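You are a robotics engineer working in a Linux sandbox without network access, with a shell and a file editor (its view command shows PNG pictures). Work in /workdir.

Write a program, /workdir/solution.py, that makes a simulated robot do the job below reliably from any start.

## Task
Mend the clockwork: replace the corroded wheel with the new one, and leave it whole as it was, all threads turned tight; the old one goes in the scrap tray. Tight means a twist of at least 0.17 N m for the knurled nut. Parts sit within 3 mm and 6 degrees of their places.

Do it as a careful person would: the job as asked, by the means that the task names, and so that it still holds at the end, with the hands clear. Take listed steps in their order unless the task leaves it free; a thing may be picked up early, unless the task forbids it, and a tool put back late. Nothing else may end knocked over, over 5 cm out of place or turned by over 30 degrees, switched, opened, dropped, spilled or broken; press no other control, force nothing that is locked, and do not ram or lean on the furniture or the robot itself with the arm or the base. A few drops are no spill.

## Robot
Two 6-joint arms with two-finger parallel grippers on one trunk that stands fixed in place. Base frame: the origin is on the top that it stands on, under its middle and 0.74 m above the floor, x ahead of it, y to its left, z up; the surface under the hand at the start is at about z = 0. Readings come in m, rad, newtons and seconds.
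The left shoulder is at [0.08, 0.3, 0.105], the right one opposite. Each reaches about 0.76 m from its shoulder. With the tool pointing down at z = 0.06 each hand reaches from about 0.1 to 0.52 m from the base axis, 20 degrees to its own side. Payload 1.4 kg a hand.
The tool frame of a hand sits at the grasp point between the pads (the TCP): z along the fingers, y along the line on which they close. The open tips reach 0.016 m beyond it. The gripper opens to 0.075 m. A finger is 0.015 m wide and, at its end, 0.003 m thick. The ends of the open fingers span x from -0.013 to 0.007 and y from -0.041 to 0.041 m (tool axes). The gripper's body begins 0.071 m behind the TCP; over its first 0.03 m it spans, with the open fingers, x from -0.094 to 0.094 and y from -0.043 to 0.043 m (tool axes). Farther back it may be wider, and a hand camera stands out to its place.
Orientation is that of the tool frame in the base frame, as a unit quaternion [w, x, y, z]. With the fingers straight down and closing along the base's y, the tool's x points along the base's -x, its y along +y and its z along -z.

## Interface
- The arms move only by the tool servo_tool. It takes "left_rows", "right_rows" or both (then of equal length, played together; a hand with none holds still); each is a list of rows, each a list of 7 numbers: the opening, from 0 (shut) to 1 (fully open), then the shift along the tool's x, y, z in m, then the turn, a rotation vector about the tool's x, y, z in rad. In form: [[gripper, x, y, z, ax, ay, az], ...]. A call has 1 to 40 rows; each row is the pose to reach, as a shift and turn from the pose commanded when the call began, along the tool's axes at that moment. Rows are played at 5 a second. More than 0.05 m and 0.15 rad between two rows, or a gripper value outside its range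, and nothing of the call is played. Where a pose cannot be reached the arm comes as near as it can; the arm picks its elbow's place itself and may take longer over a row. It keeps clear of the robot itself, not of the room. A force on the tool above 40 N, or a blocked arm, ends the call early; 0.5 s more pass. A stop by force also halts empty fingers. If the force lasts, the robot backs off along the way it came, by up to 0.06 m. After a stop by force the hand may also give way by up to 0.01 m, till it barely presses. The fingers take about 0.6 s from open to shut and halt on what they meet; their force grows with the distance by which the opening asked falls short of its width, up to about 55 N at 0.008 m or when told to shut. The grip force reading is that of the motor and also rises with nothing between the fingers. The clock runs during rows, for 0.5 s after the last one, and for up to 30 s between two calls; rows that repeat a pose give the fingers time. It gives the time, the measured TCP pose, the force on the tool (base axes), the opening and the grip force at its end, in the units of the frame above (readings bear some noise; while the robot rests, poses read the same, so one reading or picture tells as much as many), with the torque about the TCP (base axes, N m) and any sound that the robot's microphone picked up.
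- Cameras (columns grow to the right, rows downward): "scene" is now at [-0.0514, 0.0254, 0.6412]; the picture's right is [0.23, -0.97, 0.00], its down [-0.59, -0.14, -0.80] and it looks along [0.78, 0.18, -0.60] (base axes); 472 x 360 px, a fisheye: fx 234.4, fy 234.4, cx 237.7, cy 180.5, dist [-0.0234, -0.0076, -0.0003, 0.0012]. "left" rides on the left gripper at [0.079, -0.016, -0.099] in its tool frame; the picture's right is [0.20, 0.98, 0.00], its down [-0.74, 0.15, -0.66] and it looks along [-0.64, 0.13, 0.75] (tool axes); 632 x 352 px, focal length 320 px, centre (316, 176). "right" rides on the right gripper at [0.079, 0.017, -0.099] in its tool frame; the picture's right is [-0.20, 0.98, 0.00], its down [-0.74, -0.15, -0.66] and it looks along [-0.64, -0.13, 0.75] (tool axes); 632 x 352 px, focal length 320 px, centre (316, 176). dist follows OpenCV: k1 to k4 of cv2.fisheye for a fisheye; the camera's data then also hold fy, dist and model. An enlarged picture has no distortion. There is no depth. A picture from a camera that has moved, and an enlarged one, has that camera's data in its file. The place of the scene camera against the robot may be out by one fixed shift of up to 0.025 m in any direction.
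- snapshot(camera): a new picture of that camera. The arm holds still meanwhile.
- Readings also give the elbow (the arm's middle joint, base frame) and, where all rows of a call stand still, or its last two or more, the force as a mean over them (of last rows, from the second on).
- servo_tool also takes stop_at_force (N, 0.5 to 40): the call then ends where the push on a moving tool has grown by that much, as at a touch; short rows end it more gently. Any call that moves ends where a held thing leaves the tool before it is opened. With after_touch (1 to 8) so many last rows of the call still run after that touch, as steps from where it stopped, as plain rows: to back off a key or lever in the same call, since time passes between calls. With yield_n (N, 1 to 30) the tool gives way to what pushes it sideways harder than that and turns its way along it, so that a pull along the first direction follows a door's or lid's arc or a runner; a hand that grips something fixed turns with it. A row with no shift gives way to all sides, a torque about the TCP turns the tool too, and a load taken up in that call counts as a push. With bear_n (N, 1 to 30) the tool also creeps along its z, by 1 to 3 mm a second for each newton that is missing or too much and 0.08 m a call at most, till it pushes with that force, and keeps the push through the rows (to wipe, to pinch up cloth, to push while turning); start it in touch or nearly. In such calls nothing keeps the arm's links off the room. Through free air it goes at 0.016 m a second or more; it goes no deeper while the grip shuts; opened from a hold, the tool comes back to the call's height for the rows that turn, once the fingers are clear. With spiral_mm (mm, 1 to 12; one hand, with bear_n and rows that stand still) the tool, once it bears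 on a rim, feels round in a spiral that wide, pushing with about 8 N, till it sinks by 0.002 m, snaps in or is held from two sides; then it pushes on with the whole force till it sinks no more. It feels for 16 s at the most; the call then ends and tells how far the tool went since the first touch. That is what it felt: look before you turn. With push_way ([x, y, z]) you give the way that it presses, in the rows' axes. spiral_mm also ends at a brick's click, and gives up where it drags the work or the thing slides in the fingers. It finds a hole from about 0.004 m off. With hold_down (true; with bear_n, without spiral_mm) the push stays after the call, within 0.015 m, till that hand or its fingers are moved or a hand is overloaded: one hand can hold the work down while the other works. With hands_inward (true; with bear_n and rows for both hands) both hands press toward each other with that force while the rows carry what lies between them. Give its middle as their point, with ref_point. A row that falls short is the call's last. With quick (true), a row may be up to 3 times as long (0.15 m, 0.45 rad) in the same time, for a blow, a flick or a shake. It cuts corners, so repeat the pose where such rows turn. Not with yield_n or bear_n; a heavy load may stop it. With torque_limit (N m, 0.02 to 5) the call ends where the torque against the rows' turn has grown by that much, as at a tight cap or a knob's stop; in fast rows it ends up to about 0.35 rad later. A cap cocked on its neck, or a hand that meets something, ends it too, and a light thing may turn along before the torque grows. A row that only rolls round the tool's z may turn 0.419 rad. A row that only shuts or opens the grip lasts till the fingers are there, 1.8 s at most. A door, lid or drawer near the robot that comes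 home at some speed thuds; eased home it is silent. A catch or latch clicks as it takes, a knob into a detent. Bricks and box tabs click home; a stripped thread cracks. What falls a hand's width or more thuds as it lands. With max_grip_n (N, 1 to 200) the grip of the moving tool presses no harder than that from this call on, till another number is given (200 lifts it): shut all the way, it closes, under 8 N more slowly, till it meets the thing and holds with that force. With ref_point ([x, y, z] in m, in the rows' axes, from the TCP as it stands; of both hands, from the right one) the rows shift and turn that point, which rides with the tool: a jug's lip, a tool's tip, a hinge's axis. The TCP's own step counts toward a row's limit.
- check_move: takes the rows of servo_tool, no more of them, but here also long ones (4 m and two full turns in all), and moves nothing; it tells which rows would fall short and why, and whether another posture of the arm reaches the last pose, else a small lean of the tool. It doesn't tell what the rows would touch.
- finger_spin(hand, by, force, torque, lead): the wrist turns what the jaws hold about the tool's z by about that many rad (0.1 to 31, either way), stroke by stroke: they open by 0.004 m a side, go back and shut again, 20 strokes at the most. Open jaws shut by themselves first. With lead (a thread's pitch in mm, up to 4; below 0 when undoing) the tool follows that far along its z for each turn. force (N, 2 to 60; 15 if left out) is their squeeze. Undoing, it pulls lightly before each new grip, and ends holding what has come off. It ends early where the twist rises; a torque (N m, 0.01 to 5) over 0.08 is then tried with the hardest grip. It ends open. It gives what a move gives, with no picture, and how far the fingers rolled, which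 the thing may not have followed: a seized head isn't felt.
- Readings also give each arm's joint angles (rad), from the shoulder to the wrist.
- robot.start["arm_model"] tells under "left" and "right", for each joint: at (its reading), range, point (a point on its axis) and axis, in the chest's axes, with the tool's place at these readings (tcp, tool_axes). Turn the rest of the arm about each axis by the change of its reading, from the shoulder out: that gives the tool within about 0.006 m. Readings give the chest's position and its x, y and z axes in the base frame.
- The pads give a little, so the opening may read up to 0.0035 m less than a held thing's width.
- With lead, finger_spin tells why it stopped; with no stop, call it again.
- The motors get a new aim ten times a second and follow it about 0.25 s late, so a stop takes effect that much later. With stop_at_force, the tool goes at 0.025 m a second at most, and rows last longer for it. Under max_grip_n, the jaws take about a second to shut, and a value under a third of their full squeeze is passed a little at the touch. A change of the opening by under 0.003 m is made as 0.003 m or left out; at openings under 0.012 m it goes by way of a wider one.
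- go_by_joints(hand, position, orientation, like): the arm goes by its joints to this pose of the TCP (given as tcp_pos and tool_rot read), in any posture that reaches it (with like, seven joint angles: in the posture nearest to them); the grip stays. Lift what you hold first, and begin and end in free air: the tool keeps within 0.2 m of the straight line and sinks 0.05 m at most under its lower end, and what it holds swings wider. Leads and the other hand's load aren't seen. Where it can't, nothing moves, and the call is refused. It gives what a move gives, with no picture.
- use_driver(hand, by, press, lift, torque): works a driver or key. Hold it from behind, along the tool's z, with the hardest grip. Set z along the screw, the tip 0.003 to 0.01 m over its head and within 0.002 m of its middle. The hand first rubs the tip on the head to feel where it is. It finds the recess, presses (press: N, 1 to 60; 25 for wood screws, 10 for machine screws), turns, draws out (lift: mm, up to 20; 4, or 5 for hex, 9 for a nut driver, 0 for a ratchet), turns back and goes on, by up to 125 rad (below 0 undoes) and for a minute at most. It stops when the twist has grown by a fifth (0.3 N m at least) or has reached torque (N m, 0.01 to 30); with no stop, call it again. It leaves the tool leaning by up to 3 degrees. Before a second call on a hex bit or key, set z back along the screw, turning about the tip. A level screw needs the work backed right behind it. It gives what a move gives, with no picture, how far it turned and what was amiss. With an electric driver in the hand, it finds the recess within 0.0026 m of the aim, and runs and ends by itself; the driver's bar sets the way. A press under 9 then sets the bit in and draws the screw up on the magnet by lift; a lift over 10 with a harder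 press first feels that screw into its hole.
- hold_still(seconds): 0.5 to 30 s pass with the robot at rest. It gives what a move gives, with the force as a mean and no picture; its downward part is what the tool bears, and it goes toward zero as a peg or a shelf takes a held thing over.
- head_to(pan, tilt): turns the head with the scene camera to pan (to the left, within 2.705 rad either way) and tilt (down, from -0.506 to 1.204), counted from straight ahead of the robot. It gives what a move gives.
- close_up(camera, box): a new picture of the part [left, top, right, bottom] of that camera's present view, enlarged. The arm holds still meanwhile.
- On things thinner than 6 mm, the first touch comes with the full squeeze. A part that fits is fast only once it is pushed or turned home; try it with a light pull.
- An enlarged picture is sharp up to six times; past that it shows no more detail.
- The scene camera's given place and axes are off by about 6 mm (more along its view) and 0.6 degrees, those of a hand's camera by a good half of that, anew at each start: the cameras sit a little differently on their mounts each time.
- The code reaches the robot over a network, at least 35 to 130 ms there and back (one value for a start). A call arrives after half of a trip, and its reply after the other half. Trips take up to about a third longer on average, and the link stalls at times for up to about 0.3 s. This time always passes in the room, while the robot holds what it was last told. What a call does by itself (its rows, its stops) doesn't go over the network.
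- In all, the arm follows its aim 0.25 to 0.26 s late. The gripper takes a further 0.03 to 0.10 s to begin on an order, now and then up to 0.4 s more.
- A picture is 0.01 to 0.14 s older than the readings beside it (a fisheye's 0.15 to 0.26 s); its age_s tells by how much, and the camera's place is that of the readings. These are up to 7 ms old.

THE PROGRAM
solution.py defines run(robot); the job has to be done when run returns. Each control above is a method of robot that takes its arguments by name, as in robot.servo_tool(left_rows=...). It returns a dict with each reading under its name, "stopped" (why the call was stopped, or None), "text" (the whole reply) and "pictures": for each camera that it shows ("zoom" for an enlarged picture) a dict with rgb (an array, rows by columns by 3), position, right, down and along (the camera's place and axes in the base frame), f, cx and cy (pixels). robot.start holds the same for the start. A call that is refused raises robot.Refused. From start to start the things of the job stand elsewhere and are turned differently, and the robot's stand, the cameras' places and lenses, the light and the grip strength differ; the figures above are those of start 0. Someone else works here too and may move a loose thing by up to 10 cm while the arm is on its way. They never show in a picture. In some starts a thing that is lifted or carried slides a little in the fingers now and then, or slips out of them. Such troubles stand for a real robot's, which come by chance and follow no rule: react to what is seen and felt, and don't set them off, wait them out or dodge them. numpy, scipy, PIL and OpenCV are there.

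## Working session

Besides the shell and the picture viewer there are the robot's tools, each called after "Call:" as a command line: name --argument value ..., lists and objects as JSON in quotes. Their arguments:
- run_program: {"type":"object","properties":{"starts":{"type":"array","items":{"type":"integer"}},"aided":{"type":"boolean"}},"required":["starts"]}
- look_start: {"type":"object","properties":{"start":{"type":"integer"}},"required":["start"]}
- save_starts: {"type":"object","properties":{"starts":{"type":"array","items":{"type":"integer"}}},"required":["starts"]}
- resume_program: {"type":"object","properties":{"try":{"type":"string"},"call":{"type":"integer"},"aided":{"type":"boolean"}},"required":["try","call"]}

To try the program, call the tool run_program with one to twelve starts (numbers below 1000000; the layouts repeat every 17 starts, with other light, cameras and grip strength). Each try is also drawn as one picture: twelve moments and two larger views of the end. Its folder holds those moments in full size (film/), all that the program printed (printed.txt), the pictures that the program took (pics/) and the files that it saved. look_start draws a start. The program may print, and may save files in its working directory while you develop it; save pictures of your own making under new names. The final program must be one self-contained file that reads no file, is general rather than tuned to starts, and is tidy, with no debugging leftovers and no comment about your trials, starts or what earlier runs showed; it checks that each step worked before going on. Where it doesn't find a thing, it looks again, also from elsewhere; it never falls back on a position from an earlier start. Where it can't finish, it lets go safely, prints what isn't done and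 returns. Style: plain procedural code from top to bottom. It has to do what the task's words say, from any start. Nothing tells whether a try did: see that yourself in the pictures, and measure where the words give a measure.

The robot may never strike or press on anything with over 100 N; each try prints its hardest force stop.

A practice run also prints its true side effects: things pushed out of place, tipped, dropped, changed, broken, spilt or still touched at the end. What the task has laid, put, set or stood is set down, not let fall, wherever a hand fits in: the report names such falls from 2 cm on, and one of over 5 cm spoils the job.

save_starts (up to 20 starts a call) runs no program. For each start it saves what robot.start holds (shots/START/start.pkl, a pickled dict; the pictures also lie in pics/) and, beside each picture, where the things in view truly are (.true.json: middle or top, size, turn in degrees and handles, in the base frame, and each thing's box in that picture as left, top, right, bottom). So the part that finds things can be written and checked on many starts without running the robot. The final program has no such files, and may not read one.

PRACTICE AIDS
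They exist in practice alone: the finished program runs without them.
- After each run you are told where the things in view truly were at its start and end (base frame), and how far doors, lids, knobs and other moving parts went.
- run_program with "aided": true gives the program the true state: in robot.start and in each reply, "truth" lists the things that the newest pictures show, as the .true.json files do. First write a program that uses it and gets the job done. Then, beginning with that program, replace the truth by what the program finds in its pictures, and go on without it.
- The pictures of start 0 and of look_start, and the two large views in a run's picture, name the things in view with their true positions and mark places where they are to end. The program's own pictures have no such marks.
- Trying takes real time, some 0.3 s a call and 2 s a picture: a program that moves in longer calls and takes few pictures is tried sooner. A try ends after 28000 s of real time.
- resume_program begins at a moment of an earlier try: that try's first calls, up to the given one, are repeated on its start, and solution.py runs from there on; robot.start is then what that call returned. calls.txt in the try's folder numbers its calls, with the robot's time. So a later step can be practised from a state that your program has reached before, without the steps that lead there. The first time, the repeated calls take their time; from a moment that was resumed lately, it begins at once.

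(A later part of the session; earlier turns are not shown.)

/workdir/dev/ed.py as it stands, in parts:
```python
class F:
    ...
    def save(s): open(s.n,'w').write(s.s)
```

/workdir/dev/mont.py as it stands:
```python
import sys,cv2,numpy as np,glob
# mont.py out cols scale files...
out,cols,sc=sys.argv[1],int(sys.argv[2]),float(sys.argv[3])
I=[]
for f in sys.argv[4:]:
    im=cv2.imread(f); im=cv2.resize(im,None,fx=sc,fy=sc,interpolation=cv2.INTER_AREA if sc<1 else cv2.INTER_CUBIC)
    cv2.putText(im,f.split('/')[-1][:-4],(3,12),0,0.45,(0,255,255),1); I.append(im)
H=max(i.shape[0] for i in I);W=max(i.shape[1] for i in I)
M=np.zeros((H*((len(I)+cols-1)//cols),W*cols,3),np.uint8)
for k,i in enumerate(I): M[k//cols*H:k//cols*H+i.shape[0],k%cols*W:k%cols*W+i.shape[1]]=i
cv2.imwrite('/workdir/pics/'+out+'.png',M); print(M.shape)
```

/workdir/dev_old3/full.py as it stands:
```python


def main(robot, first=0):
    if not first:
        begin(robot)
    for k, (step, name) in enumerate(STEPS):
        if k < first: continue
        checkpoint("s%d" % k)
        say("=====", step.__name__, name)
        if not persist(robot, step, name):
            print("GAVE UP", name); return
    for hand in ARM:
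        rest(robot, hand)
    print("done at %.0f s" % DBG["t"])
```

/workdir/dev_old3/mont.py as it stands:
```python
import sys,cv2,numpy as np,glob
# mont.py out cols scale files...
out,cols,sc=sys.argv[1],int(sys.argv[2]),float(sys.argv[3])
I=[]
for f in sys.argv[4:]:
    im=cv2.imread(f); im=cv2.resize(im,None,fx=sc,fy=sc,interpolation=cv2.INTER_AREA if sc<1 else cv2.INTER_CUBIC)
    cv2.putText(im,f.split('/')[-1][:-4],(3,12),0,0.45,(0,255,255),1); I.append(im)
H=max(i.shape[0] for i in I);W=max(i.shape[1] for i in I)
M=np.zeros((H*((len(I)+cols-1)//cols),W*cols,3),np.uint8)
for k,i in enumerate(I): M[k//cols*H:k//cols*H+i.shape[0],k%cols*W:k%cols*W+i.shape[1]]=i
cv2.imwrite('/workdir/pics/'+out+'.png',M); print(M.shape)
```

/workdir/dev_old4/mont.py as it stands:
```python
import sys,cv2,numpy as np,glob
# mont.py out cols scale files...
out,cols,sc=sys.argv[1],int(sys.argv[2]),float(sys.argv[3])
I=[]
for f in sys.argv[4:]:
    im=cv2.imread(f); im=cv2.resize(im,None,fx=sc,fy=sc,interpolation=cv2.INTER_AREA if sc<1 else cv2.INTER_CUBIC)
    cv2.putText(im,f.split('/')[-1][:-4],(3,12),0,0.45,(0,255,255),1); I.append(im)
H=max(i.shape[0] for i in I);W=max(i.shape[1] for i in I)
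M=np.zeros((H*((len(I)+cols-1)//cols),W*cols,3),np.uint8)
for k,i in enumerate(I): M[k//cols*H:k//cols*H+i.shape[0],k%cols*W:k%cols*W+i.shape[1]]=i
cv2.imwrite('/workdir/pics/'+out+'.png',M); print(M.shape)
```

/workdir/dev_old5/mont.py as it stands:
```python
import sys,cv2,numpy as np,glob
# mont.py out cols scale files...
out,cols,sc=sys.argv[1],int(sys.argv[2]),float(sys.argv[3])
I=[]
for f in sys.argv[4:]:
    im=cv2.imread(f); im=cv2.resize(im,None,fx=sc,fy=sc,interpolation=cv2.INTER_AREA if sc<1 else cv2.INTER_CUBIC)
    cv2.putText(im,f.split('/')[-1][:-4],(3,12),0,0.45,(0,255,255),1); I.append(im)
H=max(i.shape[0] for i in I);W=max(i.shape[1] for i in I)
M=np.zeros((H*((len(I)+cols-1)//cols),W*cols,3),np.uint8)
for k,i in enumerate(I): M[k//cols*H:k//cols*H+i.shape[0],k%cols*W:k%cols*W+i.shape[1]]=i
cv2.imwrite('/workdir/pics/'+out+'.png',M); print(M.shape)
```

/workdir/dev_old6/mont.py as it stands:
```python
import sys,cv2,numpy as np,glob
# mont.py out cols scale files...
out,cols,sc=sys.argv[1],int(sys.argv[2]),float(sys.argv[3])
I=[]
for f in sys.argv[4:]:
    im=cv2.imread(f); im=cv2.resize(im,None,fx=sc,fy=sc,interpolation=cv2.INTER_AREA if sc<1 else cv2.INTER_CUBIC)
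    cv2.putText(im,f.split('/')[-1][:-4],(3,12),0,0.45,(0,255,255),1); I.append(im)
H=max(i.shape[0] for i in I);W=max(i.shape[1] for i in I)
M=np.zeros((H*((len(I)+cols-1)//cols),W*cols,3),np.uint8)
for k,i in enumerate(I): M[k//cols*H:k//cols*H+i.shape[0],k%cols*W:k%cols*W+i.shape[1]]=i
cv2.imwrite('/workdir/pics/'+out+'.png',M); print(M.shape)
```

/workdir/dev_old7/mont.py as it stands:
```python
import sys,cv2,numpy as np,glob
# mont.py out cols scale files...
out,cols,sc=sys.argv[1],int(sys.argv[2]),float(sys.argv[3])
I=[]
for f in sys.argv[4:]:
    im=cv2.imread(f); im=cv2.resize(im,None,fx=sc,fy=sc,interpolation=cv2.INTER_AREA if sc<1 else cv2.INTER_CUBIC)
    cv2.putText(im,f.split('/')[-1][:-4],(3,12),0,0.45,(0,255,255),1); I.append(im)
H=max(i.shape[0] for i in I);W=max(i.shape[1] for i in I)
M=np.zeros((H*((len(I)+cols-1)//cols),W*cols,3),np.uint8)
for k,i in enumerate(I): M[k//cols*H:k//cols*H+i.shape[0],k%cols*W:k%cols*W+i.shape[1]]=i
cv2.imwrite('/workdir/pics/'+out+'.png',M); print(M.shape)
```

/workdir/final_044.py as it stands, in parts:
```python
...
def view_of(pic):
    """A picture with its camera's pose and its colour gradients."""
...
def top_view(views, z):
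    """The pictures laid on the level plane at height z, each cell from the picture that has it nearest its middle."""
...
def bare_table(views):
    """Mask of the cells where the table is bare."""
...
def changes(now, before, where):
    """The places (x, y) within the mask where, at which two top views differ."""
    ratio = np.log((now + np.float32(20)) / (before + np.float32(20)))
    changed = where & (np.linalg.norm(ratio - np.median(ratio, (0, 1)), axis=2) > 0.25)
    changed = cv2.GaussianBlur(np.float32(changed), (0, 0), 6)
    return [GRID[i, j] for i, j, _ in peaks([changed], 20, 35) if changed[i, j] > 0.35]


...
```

```bash
cd /workdir; ls runs/044_start205/pics | grep png | awk -F_ '$1>=380 && $1<=400' | tr '\n' ' '; cat runs/044_start205/pics/388_scene.json | head -c 900; echo; cat dev/full.py; cat dev/rs; cat dev/mk; cat dev/mkf
```

```text
380_left.png 383_left.png 385_left.png 391_left.png 393_left.png 395_left.png 397_left.png 399_left.png 


def main(robot, fresh=True):
    if fresh:
        begin(robot)
    tried = Counter()
    while True:
        step, name = next_step()
        WORLD["attempt"] = tried[step, name]
        tried[step, name] += 1
        if WORLD["attempt"] == ATTEMPTS:
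            break
        checkpoint("%s_%s" % (step.__name__, name.split()[0]))
        say("=====", step.__name__, name, WORLD["attempt"])
        if attempt(robot, step, name) and next_step() == (step, name) == (inspect, "whole job"):
            break
    for count in range(4):
        WORLD["attempt"] = count
        if attempt(robot, withdraw, "hands"):
            break
    print("Not done: " + ", ".join(not_done()) if not_done() else "Done.")
#!/bin/sh
cd /workdir/dev
cat > e16.py <<EOT

_main = main


def main(robot):
    restore('$1'); WORLD["missed"] = {}; WORLD.setdefault("missing", {})
    _main(robot, False)
EOT
cat full.py e16.py > e17.py; ./mk e17.py
#!/bin/sh
cd /workdir/dev; cat vis.py fit.py shapes.py arm.py scene.py plan.py job.py dbg.py $1 > ../solution.py; python3 -m py_compile ../solution.py
#!/usr/bin/env python3
import re, py_compile
src = ''.join(open('/workdir/dev/' + f).read() for f in 'vis.py fit.py shapes.py arm.py scene.py plan.py job.py full.py'.split())
src = src.replace('def main(robot, fresh=True):\n    if fresh:\n        begin(robot)\n', 'def run(robot):\n    begin(robot)\n')
src = ''.join(l for l in src.splitlines(True) if not re.match(r'\s+(say|state|trace|checkpoint)\(', l))
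open('/workdir/solution.py', 'w').write(src)
py_compile.compile('/workdir/solution.py', doraise=True)
import ast, builtins
tree = ast.parse(src)
defined = {n.name for n in ast.walk(tree) if isinstance(n, (ast.FunctionDef, ast.ClassDef))}
loads = [n.id for n in ast.walk(tree) if isinstance(n, ast.Name) and isinstance(n.ctx, ast.Load)]
stores = {n.id for n in ast.walk(tree) if isinstance(n, ast.Name) and isinstance(n.ctx, ast.Store)} | {a.arg for a in ast.walk(tree) if isinstance(a, ast.arg)}
print('unused functions', defined - set(loads) - {'run'})
print('unknown names', set(loads) - defined - stores - set(dir(builtins)) - {'np', 'cv2', 'Rotation', 'Counter', 'islice', 'product', 'mishap'})
for f in ast.walk(tree):
    if isinstance(f, ast.FunctionDef):
        st = {n.id for n in ast.walk(f) if isinstance(n, ast.Name) and isinstance(n.ctx, ast.Store)} | {a.arg for a in f.args.args}
        ld = {n.id for n in ast.walk(f) if isinstance(n, ast.Name) and isinstance(n.ctx, ast.Load)}
        if st - ld - {'_'}: print('unused in', f.name, st - ld - {'_'})
top = {t.id for n in tree.body if isinstance(n, ast.Assign) for t in ast.walk(n) if isinstance(t, ast.Name) and isinstance(t.ctx, ast.Store)}
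print('unused constants', top - set(loads), 'lines', src.count('\n'), 'longest', max(map(len, src.splitlines())))cat: runs/044_start205/pics/388_scene.json: No such file or directory
```

```bash
cd /workdir; ls runs/044_start205/pics | grep "scene.png" | sort -n | tr '\n' ' '; echo; ls runs/044_start205/pics | grep png | sort -n | awk -F_ '$1>=335 && $1<=365' | tr '\n' ' '; cat dev/arm.py
```

```text
000_scene.png 007_scene.png 428_scene.png 491_scene.png 557_scene.png 629_scene.png 837_scene.png 906_scene.png 979_scene.png 1047_scene.png 1150_scene.png 1233_scene.png 1319_scene.png 1393_scene.png 
336_zoom.png 337_left.png 341_zoom.png 342_left.png 349_zoom.png 350_left.png 353_zoom.png 354_left.png 356_zoom.png 357_left.png 359_zoom.png 360_left.png 364_left.png 365_zoom.png 

# ---------------------------------------------------------------- the arms

JOINTS = [0, 1, 3, 4, 5, 6]

# For each hand: its arm's model, its newest readings, the pose that it was last sent to (aim), how its camera sits on
# it (mount), and the errors of its joints and its base as the pictures have shown them (error, with covariance P).
ARM = {}

# The poses of the stand and the tray, and the record of the parts: fitted (with their poses on the stand), missing (from
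# such poses), loose (with their poses in the room) or held (by hand, with their poses in the tool's frame); also where
# each was last seen, and the tool poses at which the fingers have missed it.
WORLD = {}


class Mishap(Exception):
    """A step did not work out."""


def need(thing, complaint):
    """Hand on a thing that the step cannot do without, or end the step if it is None or false."""
    if thing is None or thing is False or thing is np.False_:
        raise Mishap(complaint)
    return thing


def tool_reading(reply, hand):
    return frame(reply[hand + "_tcp_pos"], Rotation.from_quat(np.roll(reply[hand + "_tool_rot"], -1)).as_matrix())


def take_readings(reply):
    for hand, arm in ARM.items():
        q = np.array(reply[hand + "_joint angles"])[JOINTS]
        moved = np.abs(q - arm["q"])
        if moved.max() > 0.002:
            arm["P"][:6, :6] += np.diag(np.minimum(0.0015 + 0.03 * moved, 0.006) ** 2)
        arm.update(q=q, read=tool_reading(reply, hand), width=reply[hand + "_grip_width"],
                   moment=np.array(reply[hand + "_moment"]))
    return reply


def set_up_arms(start):
    for hand in ("left", "right"):
        model, chest = start["arm_model"][hand], np.array(start["chest position"])
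        home = frame(model["tcp"] + chest, Rotation.from_matrix(np.array(model["tool_axes"]).T).as_matrix())
        pic = start["pictures"][hand]
        mount = inv(tool_reading(start, hand)) @ view_of(pic)["pose"]
        ARM[hand] = {"at": np.array(model["at"])[JOINTS], "range": np.array(model["range"])[JOINTS],
                     "point": np.array(model["point"])[JOINTS] + chest, "axis": unit(np.array(model["axis"])[JOINTS]),
                     "home": home, "side": 1 if hand == "left" else -1, "resting": False, "known": False,
                     "q": np.array(model["at"])[JOINTS], "grip": 1.0, "aim": tool_reading(start, hand),
                     "told mount": mount, "mount": mount, "error": np.zeros(9),
                     "lens": (pic["f"], np.array([pic["cx"], pic["cy"]]), pic["rgb"].shape[:2]),
                     "P": np.diag(np.r_[np.radians([1.5, 1.2, 1.2, 2, 2, 2]), 0.011, 0.011, 0.002] ** 2)}
    take_readings(start)


def forward(hand, q):
    """Pose of the tool at the joint angles q, and its Jacobian in base axes."""
    arm = ARM[hand]
    T, points, axes = np.eye(4), [], []
    for point, axis, angle in zip(arm["point"], arm["axis"], q - arm["at"]):
        points.append(apply(T, point))
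        axes.append(T[:3, :3] @ axis)
        R = rot(axis * angle)
        T = T @ frame(point - R @ point, R)
    T = T @ arm["home"]
    return T, np.vstack([np.cross(axes, T[:3, 3] - points).T, np.transpose(axes)])


def true_tool(hand, read=None):
    """Where the tool truly is: its reading, corrected by the learnt joint offsets and base shift."""
    arm = ARM[hand]
    q, error = arm["q"], arm["error"]
    return (frame(error[6:]) @ forward(hand, q + error[:6])[0] @ inv(forward(hand, q)[0])
            @ (arm["read"] if read is None else read))


def joints_for(hand, W, margin=0.02):
    """Joint readings that truly bring the tool to W, or None if it is out of reach."""
    arm = ARM[hand]
    W = frame(-arm["error"][6:]) @ W
    d = W[:3, 3] - 0.15 * W[:3, 2] - arm["point"][0]
    q = arm["at"].copy()
    q[0] = np.arctan2(d[1], d[0]) * arm["axis"][0][2]
    R = forward(hand, q)[0][:3, :3].T @ W[:3, :3]
    q[5] = np.clip(np.arctan2(R[1, 0] - R[0, 1], R[0, 0] + R[1, 1]) * arm["axis"][5] @ arm["home"][:3, 2], -2, 2)
    lo, hi = arm["range"][:, 0] + margin + arm["error"][:6], arm["range"][:, 1] - margin + arm["error"][:6]
    lo[2] = 0.35
    scale = np.array([1, 1, 1, 0.2, 0.2, 0.2])
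    for _ in range(25):
        T, J = forward(hand, q)
        e = np.r_[W[:3, 3] - T[:3, 3], rotvec(W[:3, :3] @ T[:3, :3].T)] * scale
        if np.linalg.norm(e) < 2e-5:
            return q - arm["error"][:6]
        J = J * scale[:, None]
        step = np.linalg.solve(J.T @ J + 1e-5 * np.eye(6), J.T @ e)
        q = np.clip(q + step * min(1.0, 0.5 / np.abs(step).max()), lo, hi)
    return None


def reading_for(hand, W):
    """The reading at which the tool truly stands at W, for a W near its present pose."""
    arm = ARM[hand]
    q = arm["q"].copy()
    offset = inv(forward(hand, q)[0]) @ arm["read"]
    goal = frame(-arm["error"][6:]) @ W @ inv(offset)
    for _ in range(8):
        T, J = forward(hand, q + arm["error"][:6])
        e = np.r_[goal[:3, 3] - T[:3, 3], rotvec(goal[:3, :3] @ T[:3, :3].T)]
        q = q + np.linalg.solve(J.T @ J + 1e-6 * np.eye(6), J.T @ e)
    return forward(hand, q)[0] @ offset


def pointing(p, yaw, lean=0.0):
    """Tool pose at p, fingers down, camera looking toward yaw, finger tips leant that way by lean."""
    return frame(p, rot((0, 0, yaw)) @ rot((0, np.pi - lean, 0)))


def hold_here(robot, hand, reply):
    """Send the tool to where it is, so that its aim is known again."""
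    ARM[hand]["aim"] = ARM[hand]["read"]
    take_readings(robot.go_by_joints(hand=hand, position=list(map(float, reply[hand + "_tcp_pos"])),
                                     orientation=list(map(float, reply[hand + "_tool_rot"])),
                                     like=list(map(float, reply[hand + "_joint angles"]))))


def rows_for(hand, poses, grips):
    return {hand + "_rows": [[float(g), *map(float, untwist(inv(ARM[hand]["aim"]) @ W))] for g, W in zip(grips, poses)]}


def play(robot, hand, poses, grips=None, **options):
    """Send the tool through these poses (as readings), one row each."""
    arm = ARM[hand]
    grips = [arm["grip"]] * len(poses) if grips is None else grips
    reply = take_readings(robot.servo_tool(**rows_for(hand, poses, grips), **options))
    arm.update(aim=arm["read"] if reply["stopped"] else poses[-1], grip=grips[-1], resting=False)
    if "out of reach" in reply["text"]:
        hold_here(robot, hand, reply)
        raise Mishap("the arm fell short")
    need(not reply["stopped"] or "torque_limit" in options and "torque" in reply["stopped"], "the arm was stopped")
    return reply


def between(A, B, step=0.03, turn=0.13):
    d = untwist(inv(A) @ B)
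    n = int(max(1, np.ceil(np.linalg.norm(d[:3]) / step), np.ceil(np.linalg.norm(d[3:]) / turn)))
    return [A @ twist(d * i / n) for i in range(1, n + 1)]


def move(robot, hand, W, step=0.03, width=None, **options):
    """Straight move to the true pose W nearby."""
    poses = between(ARM[hand]["aim"], reading_for(hand, W), step)
    return play(robot, hand, poses, None if width is None else [width / 0.075] * len(poses), **options)


def swing_path(hand, W):
    """Readings on the way to the true pose W, joint by joint at an even height."""
    q0, q1 = ARM[hand]["q"], need(joints_for(hand, W, 0.0), "it is out of reach")
    A, B = forward(hand, q0)[0], forward(hand, q1)[0]
    path = [forward(hand, q0 + t * (q1 - q0))[0] for t in np.linspace(0, 1, 41)]
    for t, T in zip(np.linspace(0, 1, 41), path):
        T[2, 3] = max(T[2, 3], A[2, 3] + t * (B[2, 3] - A[2, 3]))
    d = np.array([untwist(inv(a) @ b) for a, b in zip(path, path[1:])])
    cost = np.r_[0, np.cumsum(np.maximum(np.linalg.norm(d[:, :3], axis=1) / 0.04,
                                         np.linalg.norm(d[:, 3:], axis=1) / 0.24))]
    poses = []
    for c in np.linspace(0, cost[-1], int(np.ceil(cost[-1] + 1e-6)) + 1)[1:]:
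        i = min(np.searchsorted(cost, c, side="right") - 1, 39)
        poses.append(path[i] @ twist(d[i] * (c - cost[i]) / max(cost[i + 1] - cost[i], 1e-9)))
    return poses


def swing(robot, hand, W, width=None):
    """Longer move through free air to the true pose W."""
    poses = swing_path(hand, W)
    for i in range(0, len(poses), 40):
        part = poses[i:i + 40]
        reply = play(robot, hand, part, None if width is None else [width / 0.075] * len(part), quick=True)
    return reply


def passable(robot, hand, poses, width):
    """Whether the robot finds that it can swing to the first of these true poses and go on through the others."""
    path = swing_path(hand, poses[0])[::-2][::-1] + [forward(hand, joints_for(hand, W, 0.0))[0] for W in poses[1:]]
    return "every row is in reach" in robot.check_move(**rows_for(hand, path, [width / 0.075] * len(path)))["text"]


def set_grip(robot, hand, width, rows=1, **options):
    return play(robot, hand, [ARM[hand]["aim"]] * rows, [width / 0.075] * rows, **options)


# ---------------------------------------------------------------- looking with a hand

def blank(view, Q):
    """Mark what lies behind these points, given in the camera's frame, as not seen."""
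    cv2.fillConvexPoly(view["free"], cv2.convexHull(np.round(pixels(view, Q)).astype(np.int32)), 0)


def look(robot, hand, point=None, size=None):
    """A picture of the hand's camera, enlarged to a field of that size round a point if a size is given."""
    arm = ARM[hand]
    if size is None:
        view = view_of(robot.snapshot(camera=hand)["pictures"][hand])
    else:
        f, centre, (h, w) = arm["lens"]
        Q = apply(inv(true_tool(hand) @ arm["mount"]), point)
        half = np.array([w, h]) / h * np.clip(f * size / Q[2], h / 6, h) / 2
        u = np.clip(Q[:2] / Q[2] * f + centre, half, (w, h) - half)
        box = [float(x) for x in (*(u - half), *(u + half))]
        view = view_of(robot.close_up(camera=hand, box=box)["pictures"]["zoom"])
    view["read"] = view["pose"] @ inv(arm["told mount"])
    for hull in finger_hulls(arm["width"]):
        blank(view, apply(inv(arm["mount"]), hull))
    view["free"] = cv2.erode(view["free"], np.ones((5, 5), np.uint8))
    return view


def camera_pose(hand, view):
    return true_tool(hand, view["read"]) @ ARM[hand]["mount"]


def calibrate_camera(hand, pic):
    """Find from the outline of the open fingers how the camera truly sits on the hand."""
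    arm = ARM[hand]
    found = fit(view_of(pic), [(shape([finger_edges(0.075)]), np.eye(4))], inv(arm["told mount"]),
                spread(0.004, 0.01), tries=24)
    arm["mount"] = inv(found["pose"])


def movement_parts(but=None):
    return [(SHAPE["stand"], np.eye(4))] + [(SHAPE[name]["plain"] if name in NUTS else SHAPE[name], B)
                                            for name, B in WORLD["fitted"].items() if name != but]


def fitted_parts(camera, but):
    """The shapes of the stand and the parts on it, with their poses in a camera's frame."""
    return [(part, inv(camera) @ WORLD["stand"] @ B) for part, B in movement_parts(but)]


def held_part(hand):
    if hand not in WORLD["held"]:
        return []
    name, B = WORLD["held"][hand]
    return [(SHAPE[name], inv(ARM[hand]["mount"]) @ B)]


def error_jacobian(hand, S):
    """How the pose S, as the hand's camera sees it, twists with the arm's errors."""
    T, J = forward(hand, ARM[hand]["q"] + ARM[hand]["error"][:6])
    J = np.c_[J, np.eye(6, 3)]
    J[:3] += np.cross(J[3:].T, S[:3, 3] - T[:3, 3] - ARM[hand]["error"][6:]).T
    return -np.kron(np.eye(2), S[:3, :3].T) @ J


def sight_stand(hand, view):
    """Learn the arm's present error from where the stand shows in its camera. False if it doesn't show."""
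    arm, S = ARM[hand], WORLD["stand"]
    G = error_jacobian(hand, S)
    T0 = inv(camera_pose(hand, view)) @ S
    for extra, tries in ((0.0, 6 if arm["known"] else 150), (1.0, 100)):
        P = arm["P"] + extra * np.diag(np.r_[np.radians(np.full(6, 0.7)), 0.005, 0.005, 0.0005] ** 2)
        C = G @ P @ G.T
        found = fit(view, movement_parts(), T0, C, held_part(hand), tries)
        if found["score"] > 0.52:
            break
    trace("stand", hand, view, found, movement_parts(), held_part(hand), T0)
    if found["score"] < min(0.35 + 10 * np.linalg.norm((found["pose"] - T0)[:3, 3]), 0.45) or found["count"] < 30:
        return False
    K = P @ G.T @ np.linalg.inv(C)
    for _ in range(4):
        arm["error"] = arm["error"] + K @ untwist(inv(S) @ camera_pose(hand, view) @ found["pose"])
    arm.update(P=P - K @ (C - found["cov"]) @ K.T, known=True)
    return True


def fit_part(view, name, T0, C, others=(), tries=6):
    """Fit a part that is expected at T0 in the camera's frame; if it fits poorly, try it turned about its axis."""
    parts, turns = [(SHAPE[name], np.eye(4))], SHAPE[name]["turns"]
    found = fit(view, parts, T0, C, others, tries, turns if len(turns) <= 4 else (0.0,))
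    if found["score"] < 0.6:
        again = fit(view, parts, T0, C, others, max(tries // 2, 60 // len(turns)), turns)
        found = max(found, again, key=lambda found: found["merit"])
    trace(name, "", view, found, parts, others, T0)
    return found


def in_axes(C, R):
    """The covariance C of a pose, given along the axes of a frame that is turned by R."""
    return np.kron(np.eye(2), R.T) @ C @ np.kron(np.eye(2), R)


def field(name):
    return None if name == "bridge" else 2.4 * SHAPE[name]["radius"] + 0.004


def gripping(hand):
    return abs(ARM[hand]["width"] - SHAPE[WORLD["held"][hand][0]]["width"] + 0.0013) < 0.0035


def sight_held(robot, hand, needed=True):
    """See how the part sits between the fingers."""
    arm, (name, B) = ARM[hand], WORLD["held"][hand]
    need(gripping(hand), "it is not in the fingers")
    view = look(robot, hand, apply(true_tool(hand) @ B, (0, 0, 0.01)), field(name))
    for slid in (1, 2.5, 5):
        C = in_axes(spread(np.array([0.0012 * slid, 0.0007 * slid ** 0.5, 0.0012 * slid]), (1, 2.5 * slid, 3)), B[:3, :3])
        found = fit_part(view, name, inv(arm["mount"]) @ B, C, tries=int(4 * slid ** 2))
        if found["score"] > 0.55:
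            break
    if found["score"] > (0.36 if name in NUTS else 0.45):
        WORLD["held"][hand] = name, arm["mount"] @ found["pose"]
    else:
        need(not needed, "it doesn't show in the fingers")
    return view


def sight_part(robot, hand, name, P, shift, tilt):
    """Where a part that is expected at P, give or take that shift and tilt, stands for this hand, or None."""
    size = None if name == "bridge" else field(name) + 4 * shift
    view = look(robot, hand, apply(P, (0, 0, 0.01)), size)
    camera = camera_pose(hand, view)
    C = spread(np.array([shift, shift, 0.6 * shift]), (tilt, tilt, 4))
    found = fit_part(view, name, inv(camera) @ P, C, fitted_parts(camera, name), 6 if shift < 0.004 else 40)
    return camera @ found["pose"] if found["score"] > 0.46 and found["count"] > 25 else None
```

```bash
cd /workdir; cat dev/ph.py; cat > dev/t_post.py <<'E'
import json,sys,numpy as np,cv2
sys.path.insert(0,'/workdir')
import final_044 as S
from PIL import Image
def load(p):
    d=json.load(open(p+'.json')); d['rgb']=np.array(Image.open(p+'.png').convert('RGB')); return d
R='/workdir/runs/044_start205/pics/'
print(json.load(open(R+'428_scene.json')))
vs=[S.view_of(load(R+'%d_zoom'%i)) for i in range(429,435)]
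S.GRID=np.stack(np.meshgrid(np.arange(-0.1,0.57,S.CELL),np.arange(-0.54,0.66,S.CELL),indexing='ij'),-1)
t=S.top_view(vs,0.008)[::-1,::-1]
o=Image.new('RGB',(1250,420)); o.paste(Image.fromarray(t),(0,0)); o.paste(Image.fromarray(vs[1]['rgb']).resize((420,420)),(760,0)); o.save('/workdir/pics/m.png')
print(vs[1]['rgb'].shape)
E
python3 dev/t_post.py
```

```text
import pickle,json,glob,time,sys
exec(''.join(open('/workdir/dev/'+f).read() for f in 'vis.py fit.py shapes.py arm.py scene.py plan.py'.split()))
from util import load,grid,save,dots
np.set_printoptions(precision=4,suppress=True,linewidth=170)
def photo(n,run='014_start24'):
    d=pickle.load(open(f'/workdir/runs/{run}/p{n:03d}.pkl','rb')); pic=dict(d['pic']); pic['rgb']=cv2.imread(f'/workdir/runs/{run}/p{n:03d}.png')[:,:,::-1].copy()
    v=view_of(pic); v['free']=np.unpackbits(d['free'])[:v['free'].size].reshape(v['free'].shape); d['v']=v; return d
def bright(im): return np.clip(255*(im/max(np.percentile(im,99),1))**0.7,0,255).astype(np.uint8)
def rect(v,T,z,R=0.036,n=360):
    g=np.linspace(-R,R,n); P=np.dstack([*np.meshgrid(g,-g),np.full((n,n),z)])
    u=pixels(v,apply(T,P)).astype(np.float32); return cv2.remap(v['rgb'],u[...,0],u[...,1],cv2.INTER_CUBIC)
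_J={}
def vtrace(f):
    d=pickle.load(open(f,'rb')); pic=dict(d['pic']); run=f[:f.rindex('/')]
    if 'png' in d: pic['rgb']=cv2.imdecode(d['png'],1)
    else:
        if run not in _J: _J[run]=[(j,json.load(open(j))) for j in sorted(glob.glob(run+'/pics/*.json')) if 'true' not in j]
        j=min(_J[run],key=lambda a:np.abs(np.array(a[1]['position'])-pic['position']).sum()+abs(a[1]['f']-pic['f']))[0]
        pic['rgb']=cv2.imread(j[:-5]+'.png')[:,:,::-1].copy()
    v=view_of(pic); v['free']=np.unpackbits(d['free'])[:v['free'].size].reshape(v['free'].shape); d['v']=v; return d
NEW={'nut 1':'first nut','nut 2':'second nut','old':'old wheel','new':'new wheel','third':'third wheel','escape':'escape wheel'}
def nm(n): return NEW.get(n,n)
def show(v,parts,T,others=()):
    im=bright(v['rgb']); E=seen_edges(v,parts,T,others); dots(im,pixels(v,apply(T,E[:,:3])),(255,0,0)); return im
def mm(D): return (untwist(D)*[1e3,1e3,1e3,57.3,57.3,57.3]).round(1)
{'position': [-0.0693, 0.0001, 0.6102], 'right': [0.0002, -1.0, 0.0], 'down': [-0.8132, -0.0002, -0.582], 'along': [0.582, 0.0001, -0.8132], 'f': 234.4, 'cx': 237.7, 'cy': 180.5, 'fy': 234.4, 'dist': [-0.0234, -0.0076, -0.0003, 0.0012], 'model': 'fisheye', 'age_s': 0.219}
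(472, 472, 3)
```

View /workdir/pics/m.png

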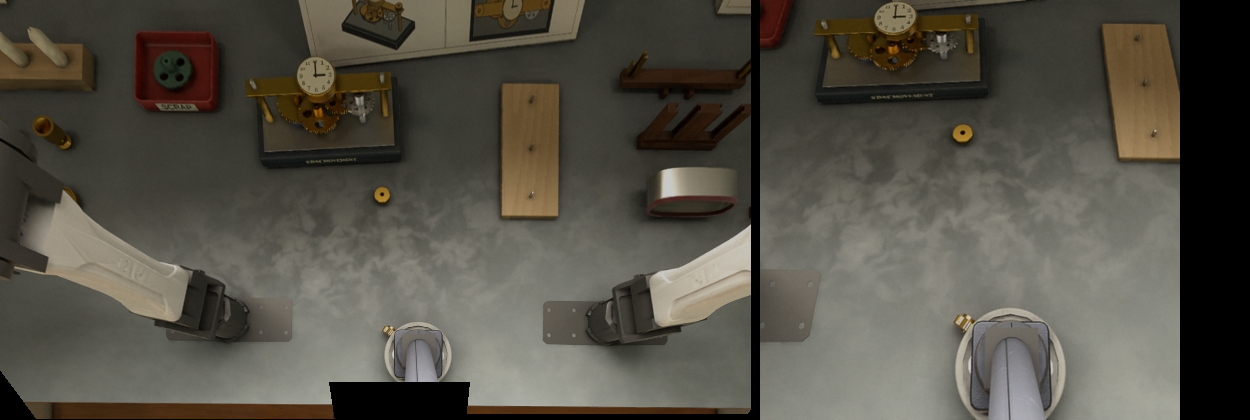

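```bash
cd /workdir; cat > dev/t_post.py <<'E'
import json,sys,numpy as np,cv2,glob,re
sys.path.insert(0,'/workdir')
import final_044 as S
from PIL import Image
def load(p):
    d=json.load(open(p+'.json')); d['rgb']=np.array(Image.open(p+'.png').convert('RGB')); return d
R='/workdir/runs/044_start205/pics/'
first=S.top_view([S.view_of(load(R+'%03d_zoom'%i)) for i in range(8,14)],0.008)
for n in (428,491,557,629,837,906):
    vs=[S.view_of(load(R+'%d_zoom'%i)) for i in range(n+1,n+7)]
    now=S.top_view(vs,0.008); bare=S.bare_table(vs)
    ratio=np.log((now+np.float32(20))/(first+np.float32(20)))
    ch=~bare&(np.linalg.norm(ratio-np.median(ratio,(0,1)),axis=2)>0.25)
    b=cv2.GaussianBlur(np.float32(ch),(0,0),6)
    near=np.linalg.norm(S.GRID-(0.042,0.039),axis=2)<0.03
    print(n,b[near].max(),np.round(S.changes(now,first,~bare),3).tolist())
    if n==428:
        o=np.vstack([np.dstack([ch*255]*3).astype(np.uint8)[::-1,::-1],now[::-1,::-1]]); Image.fromarray(o).save('/workdir/pics/m.png')
# where did hand cameras look
for f in sorted(glob.glob(R+'*_zoom.json'),key=lambda f:int(re.findall(r'(\d+)_zoom',f)[0])):
    n=int(re.findall(r'(\d+)_zoom',f)[0]); d=json.load(open(f))
    if n>428 and d['position'][2]<0.5:
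        p=np.array(d['position']); a=np.array(d['along']); 
        v=S.view_of(load(f[:-5])) if 0 else None
        R3=np.array([d['right'],d['down'],d['along']]); q=R3@(np.array([0.042,0.039,0.012])-p)
        u=q[:2]/q[2]*d['f']+(d['cx'],d['cy'])
        if q[2]>0 and 0<u[0]<632 and 0<u[1]<352: print(n,p,u.round(),d['f'])
E
python3 dev/t_post.py
```

```text
428 0.4472915 [[0.454, 0.38], [0.391, 0.159], [0.226, 0.599], [0.254, 0.049], [0.433, 0.254], [0.446, 0.05], [0.036, 0.041], [0.129, 0.628], [0.258, 0.553]]
491 0.43611753 [[0.454, 0.38], [0.39, 0.161], [0.226, 0.598], [0.254, 0.049], [0.433, 0.254], [0.444, 0.05], [0.036, 0.041], [0.258, 0.551], [0.135, 0.617]]
557 0.44163066 [[0.454, 0.38], [0.39, 0.161], [0.254, 0.049], [0.433, 0.254], [0.442, 0.05], [0.236, 0.577], [0.21, -0.54], [0.036, 0.041], [0.151, 0.66], [0.342, 0.66]]
629 0.44501844 [[0.454, 0.38], [0.39, 0.161], [0.254, 0.049], [0.23, 0.596], [0.433, 0.254], [0.446, 0.05], [0.036, 0.041], [0.153, 0.66], [0.342, 0.66], [0.134, 0.607]]
837 0.439586 [[0.454, 0.38], [0.39, 0.161], [0.254, 0.049], [0.433, 0.254], [0.442, 0.05], [0.236, 0.578], [0.212, -0.54], [0.036, 0.041], [0.151, 0.66], [0.342, 0.66], [0.135, 0.606], [0.398, 0.105]]
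906 0.43739817 [[0.454, 0.38], [0.39, 0.161], [0.254, 0.049], [0.433, 0.254], [0.233, 0.585], [0.444, 0.05], [0.036, 0.041], [0.151, 0.66], [0.21, -0.54], [0.342, 0.66], [0.135, 0.606]]
468 [ 0.1163 -0.0389  0.2406] [342. 127.] 687.1
469 [ 0.1163 -0.039   0.2406] [353.  60.] 1917.8
```

View /workdir/pics/m.png

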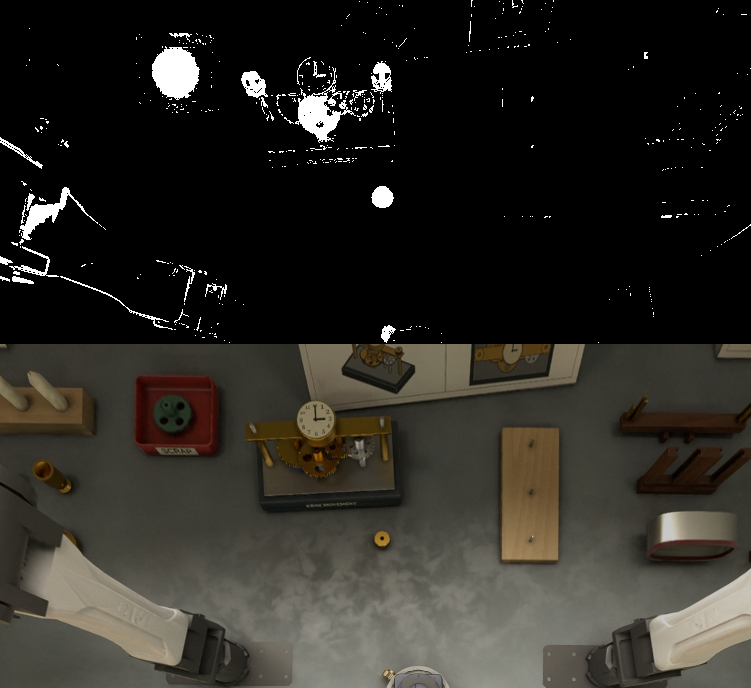

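```bash
cd /workdir; ls runs/044_start205/pics | grep png | sort -n | awk -F_ '$1>=462 && $1<=476' | tr '\n' ' '; cd runs/044_start205/pics; python3 /workdir/dev/mont.py m 2 0.8 468_zoom.png 469_zoom.png 470_zoom.png 471_zoom.png; cd /workdir; python3 - <<'E'
import json,glob,re,numpy as np
R='/workdir/runs/044_start205/pics/'
last=None
for f in sorted(glob.glob(R+'*.json'),key=lambda f:int(re.findall(r'/(\d+)_',f)[0])):
    n=int(re.findall(r'/(\d+)_',f)[0]); d=json.load(open(f))
    if 428<=n<=840 and 'scene' in f: print('---',n)
    if 428<n<840 and d['position'][2]<0.5 and 'zoom' in f:
        p=np.array(d['position']); a=np.array(d['along'])
        if last is None or np.linalg.norm(p-last)>0.005: print(n,p.round(3),(p-a*(p[2]-.015)/a[2])[:2].round(3),end=' | ')
        last=p
E
```

```text
463_right.png 468_zoom.png 469_zoom.png 474_zoom.png 475_zoom.png 476_zoom.png [ WARN:0@0.038] global loadsave.cpp:275 findDecoder imread_('470_zoom.png'): can't open/read file: check file path/integrity
Traceback (most recent call last):
  File "/workdir/dev/mont.py", line 6, in <module>
    im=cv2.imread(f); im=cv2.resize(im,None,fx=sc,fy=sc,interpolation=cv2.INTER_AREA if sc<1 else cv2.INTER_CUBIC)
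                         ~~~~~~~~~~^^^^^^^^^^^^^^^^^^^^^^^^^^^^^^^^^^^^^^^^^^^^^^^^^^^^^^^^^^^^^^^^^^^^^^^^^^^^^^^
cv2.error: OpenCV(4.12.0) /io/opencv/modules/imgproc/src/resize.cpp:4208: error: (-215:Assertion failed) !ssize.empty() in function 'resize'
```

View /workdir/pics/m.png

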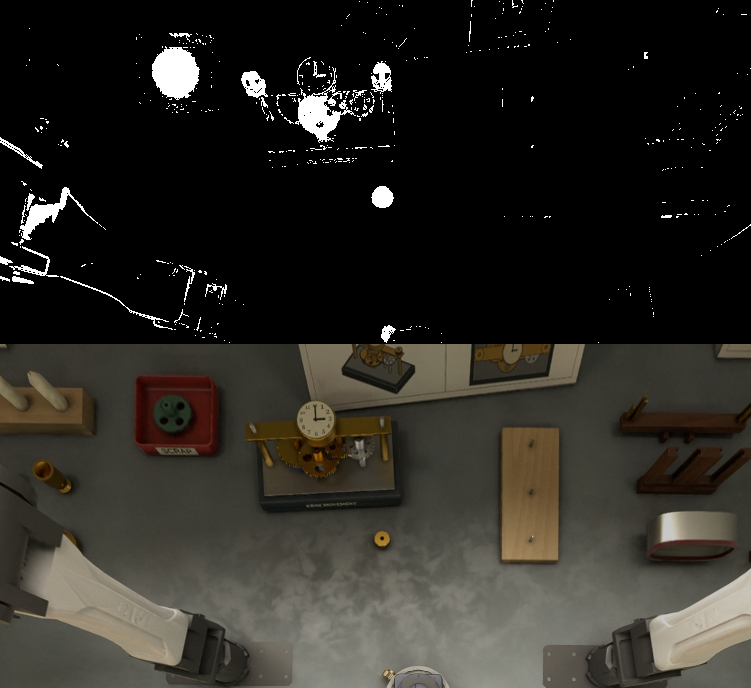

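```bash
cd /workdir/runs/044_start205/pics; python3 /workdir/dev/mont.py m 2 0.9 468_zoom.png 469_zoom.png; cd /workdir; python3 - <<'E'
import json,glob,re,numpy as np
R='/workdir/runs/044_start205/pics/'
last=None
for f in sorted(glob.glob(R+'*.json'),key=lambda f:int(re.findall(r'/(\d+)_',f)[-1])):
    n=int(re.findall(r'/(\d+)_',f)[-1]); d=json.load(open(f))
    if 428<=n<=640 and 'scene' in f: print('\n---',n)
    if 428<n<640 and d['position'][2]<0.5 and 'zoom' in f:
        p=np.array(d['position']); a=np.array(d['along'])
        if last is None or np.linalg.norm(p-last)>0.005: print(n,p.round(3),(p-a*(p[2]-.015)/a[2])[:2].round(3),end=' | ')
        last=p
E
```

```text
(317, 1138, 3)

--- 428
438 [0.269 0.194 0.231] [0.485 0.144] | 441 [0.27  0.254 0.229] [0.485 0.277] | 447 [0.272 0.138 0.232] [0.479 0.052] | 451 [0.186 0.457 0.231] [0.288 0.649] | 468 [ 0.116 -0.039  0.241] [-0.001  0.118] | 474 [0.171 0.493 0.232] [0.241 0.707] | 480 [0.108 0.516 0.23 ] [0.113 0.735] | 486 [0.238 0.24  0.231] [0.457 0.224] | 
--- 491
501 [0.277 0.1   0.235] [0.466 0.206] | 504 [0.278 0.192 0.233] [0.473 0.289] | 507 [0.257 0.099 0.235] [0.478 0.057] | 510 [0.28  0.44  0.235] [0.225 0.649] | 528 [0.265 0.492 0.235] [0.178 0.691] | 534 [0.202 0.527 0.233] [0.065 0.69 ] | 539 [0.216 0.577 0.234] [0.08  0.745] | 545 [ 0.26  -0.422  0.24 ] [ 0.17  -0.608] | 553 [0.258 0.152 0.233] [0.428 0.282] | 
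--- 557
567 [0.285 0.245 0.232] [0.465 0.12 ] | 570 [0.272 0.305 0.231] [0.487 0.264] | 574 [0.281 0.169 0.232] [0.474 0.057] | 591 [0.113 0.544 0.238] [0.307 0.637] | 597 [0.198 0.539 0.234] [0.338 0.714] | 606 [0.03  0.548 0.235] [0.181 0.698] | 611 [0.046 0.6   0.236] [0.201 0.752] | 617 [ 0.104 -0.493  0.243] [ 0.282 -0.578] | 623 [0.285 0.32  0.234] [0.431 0.162] | 
--- 629
639 [0.3   0.061 0.24 ] [0.434 0.221] | 
```

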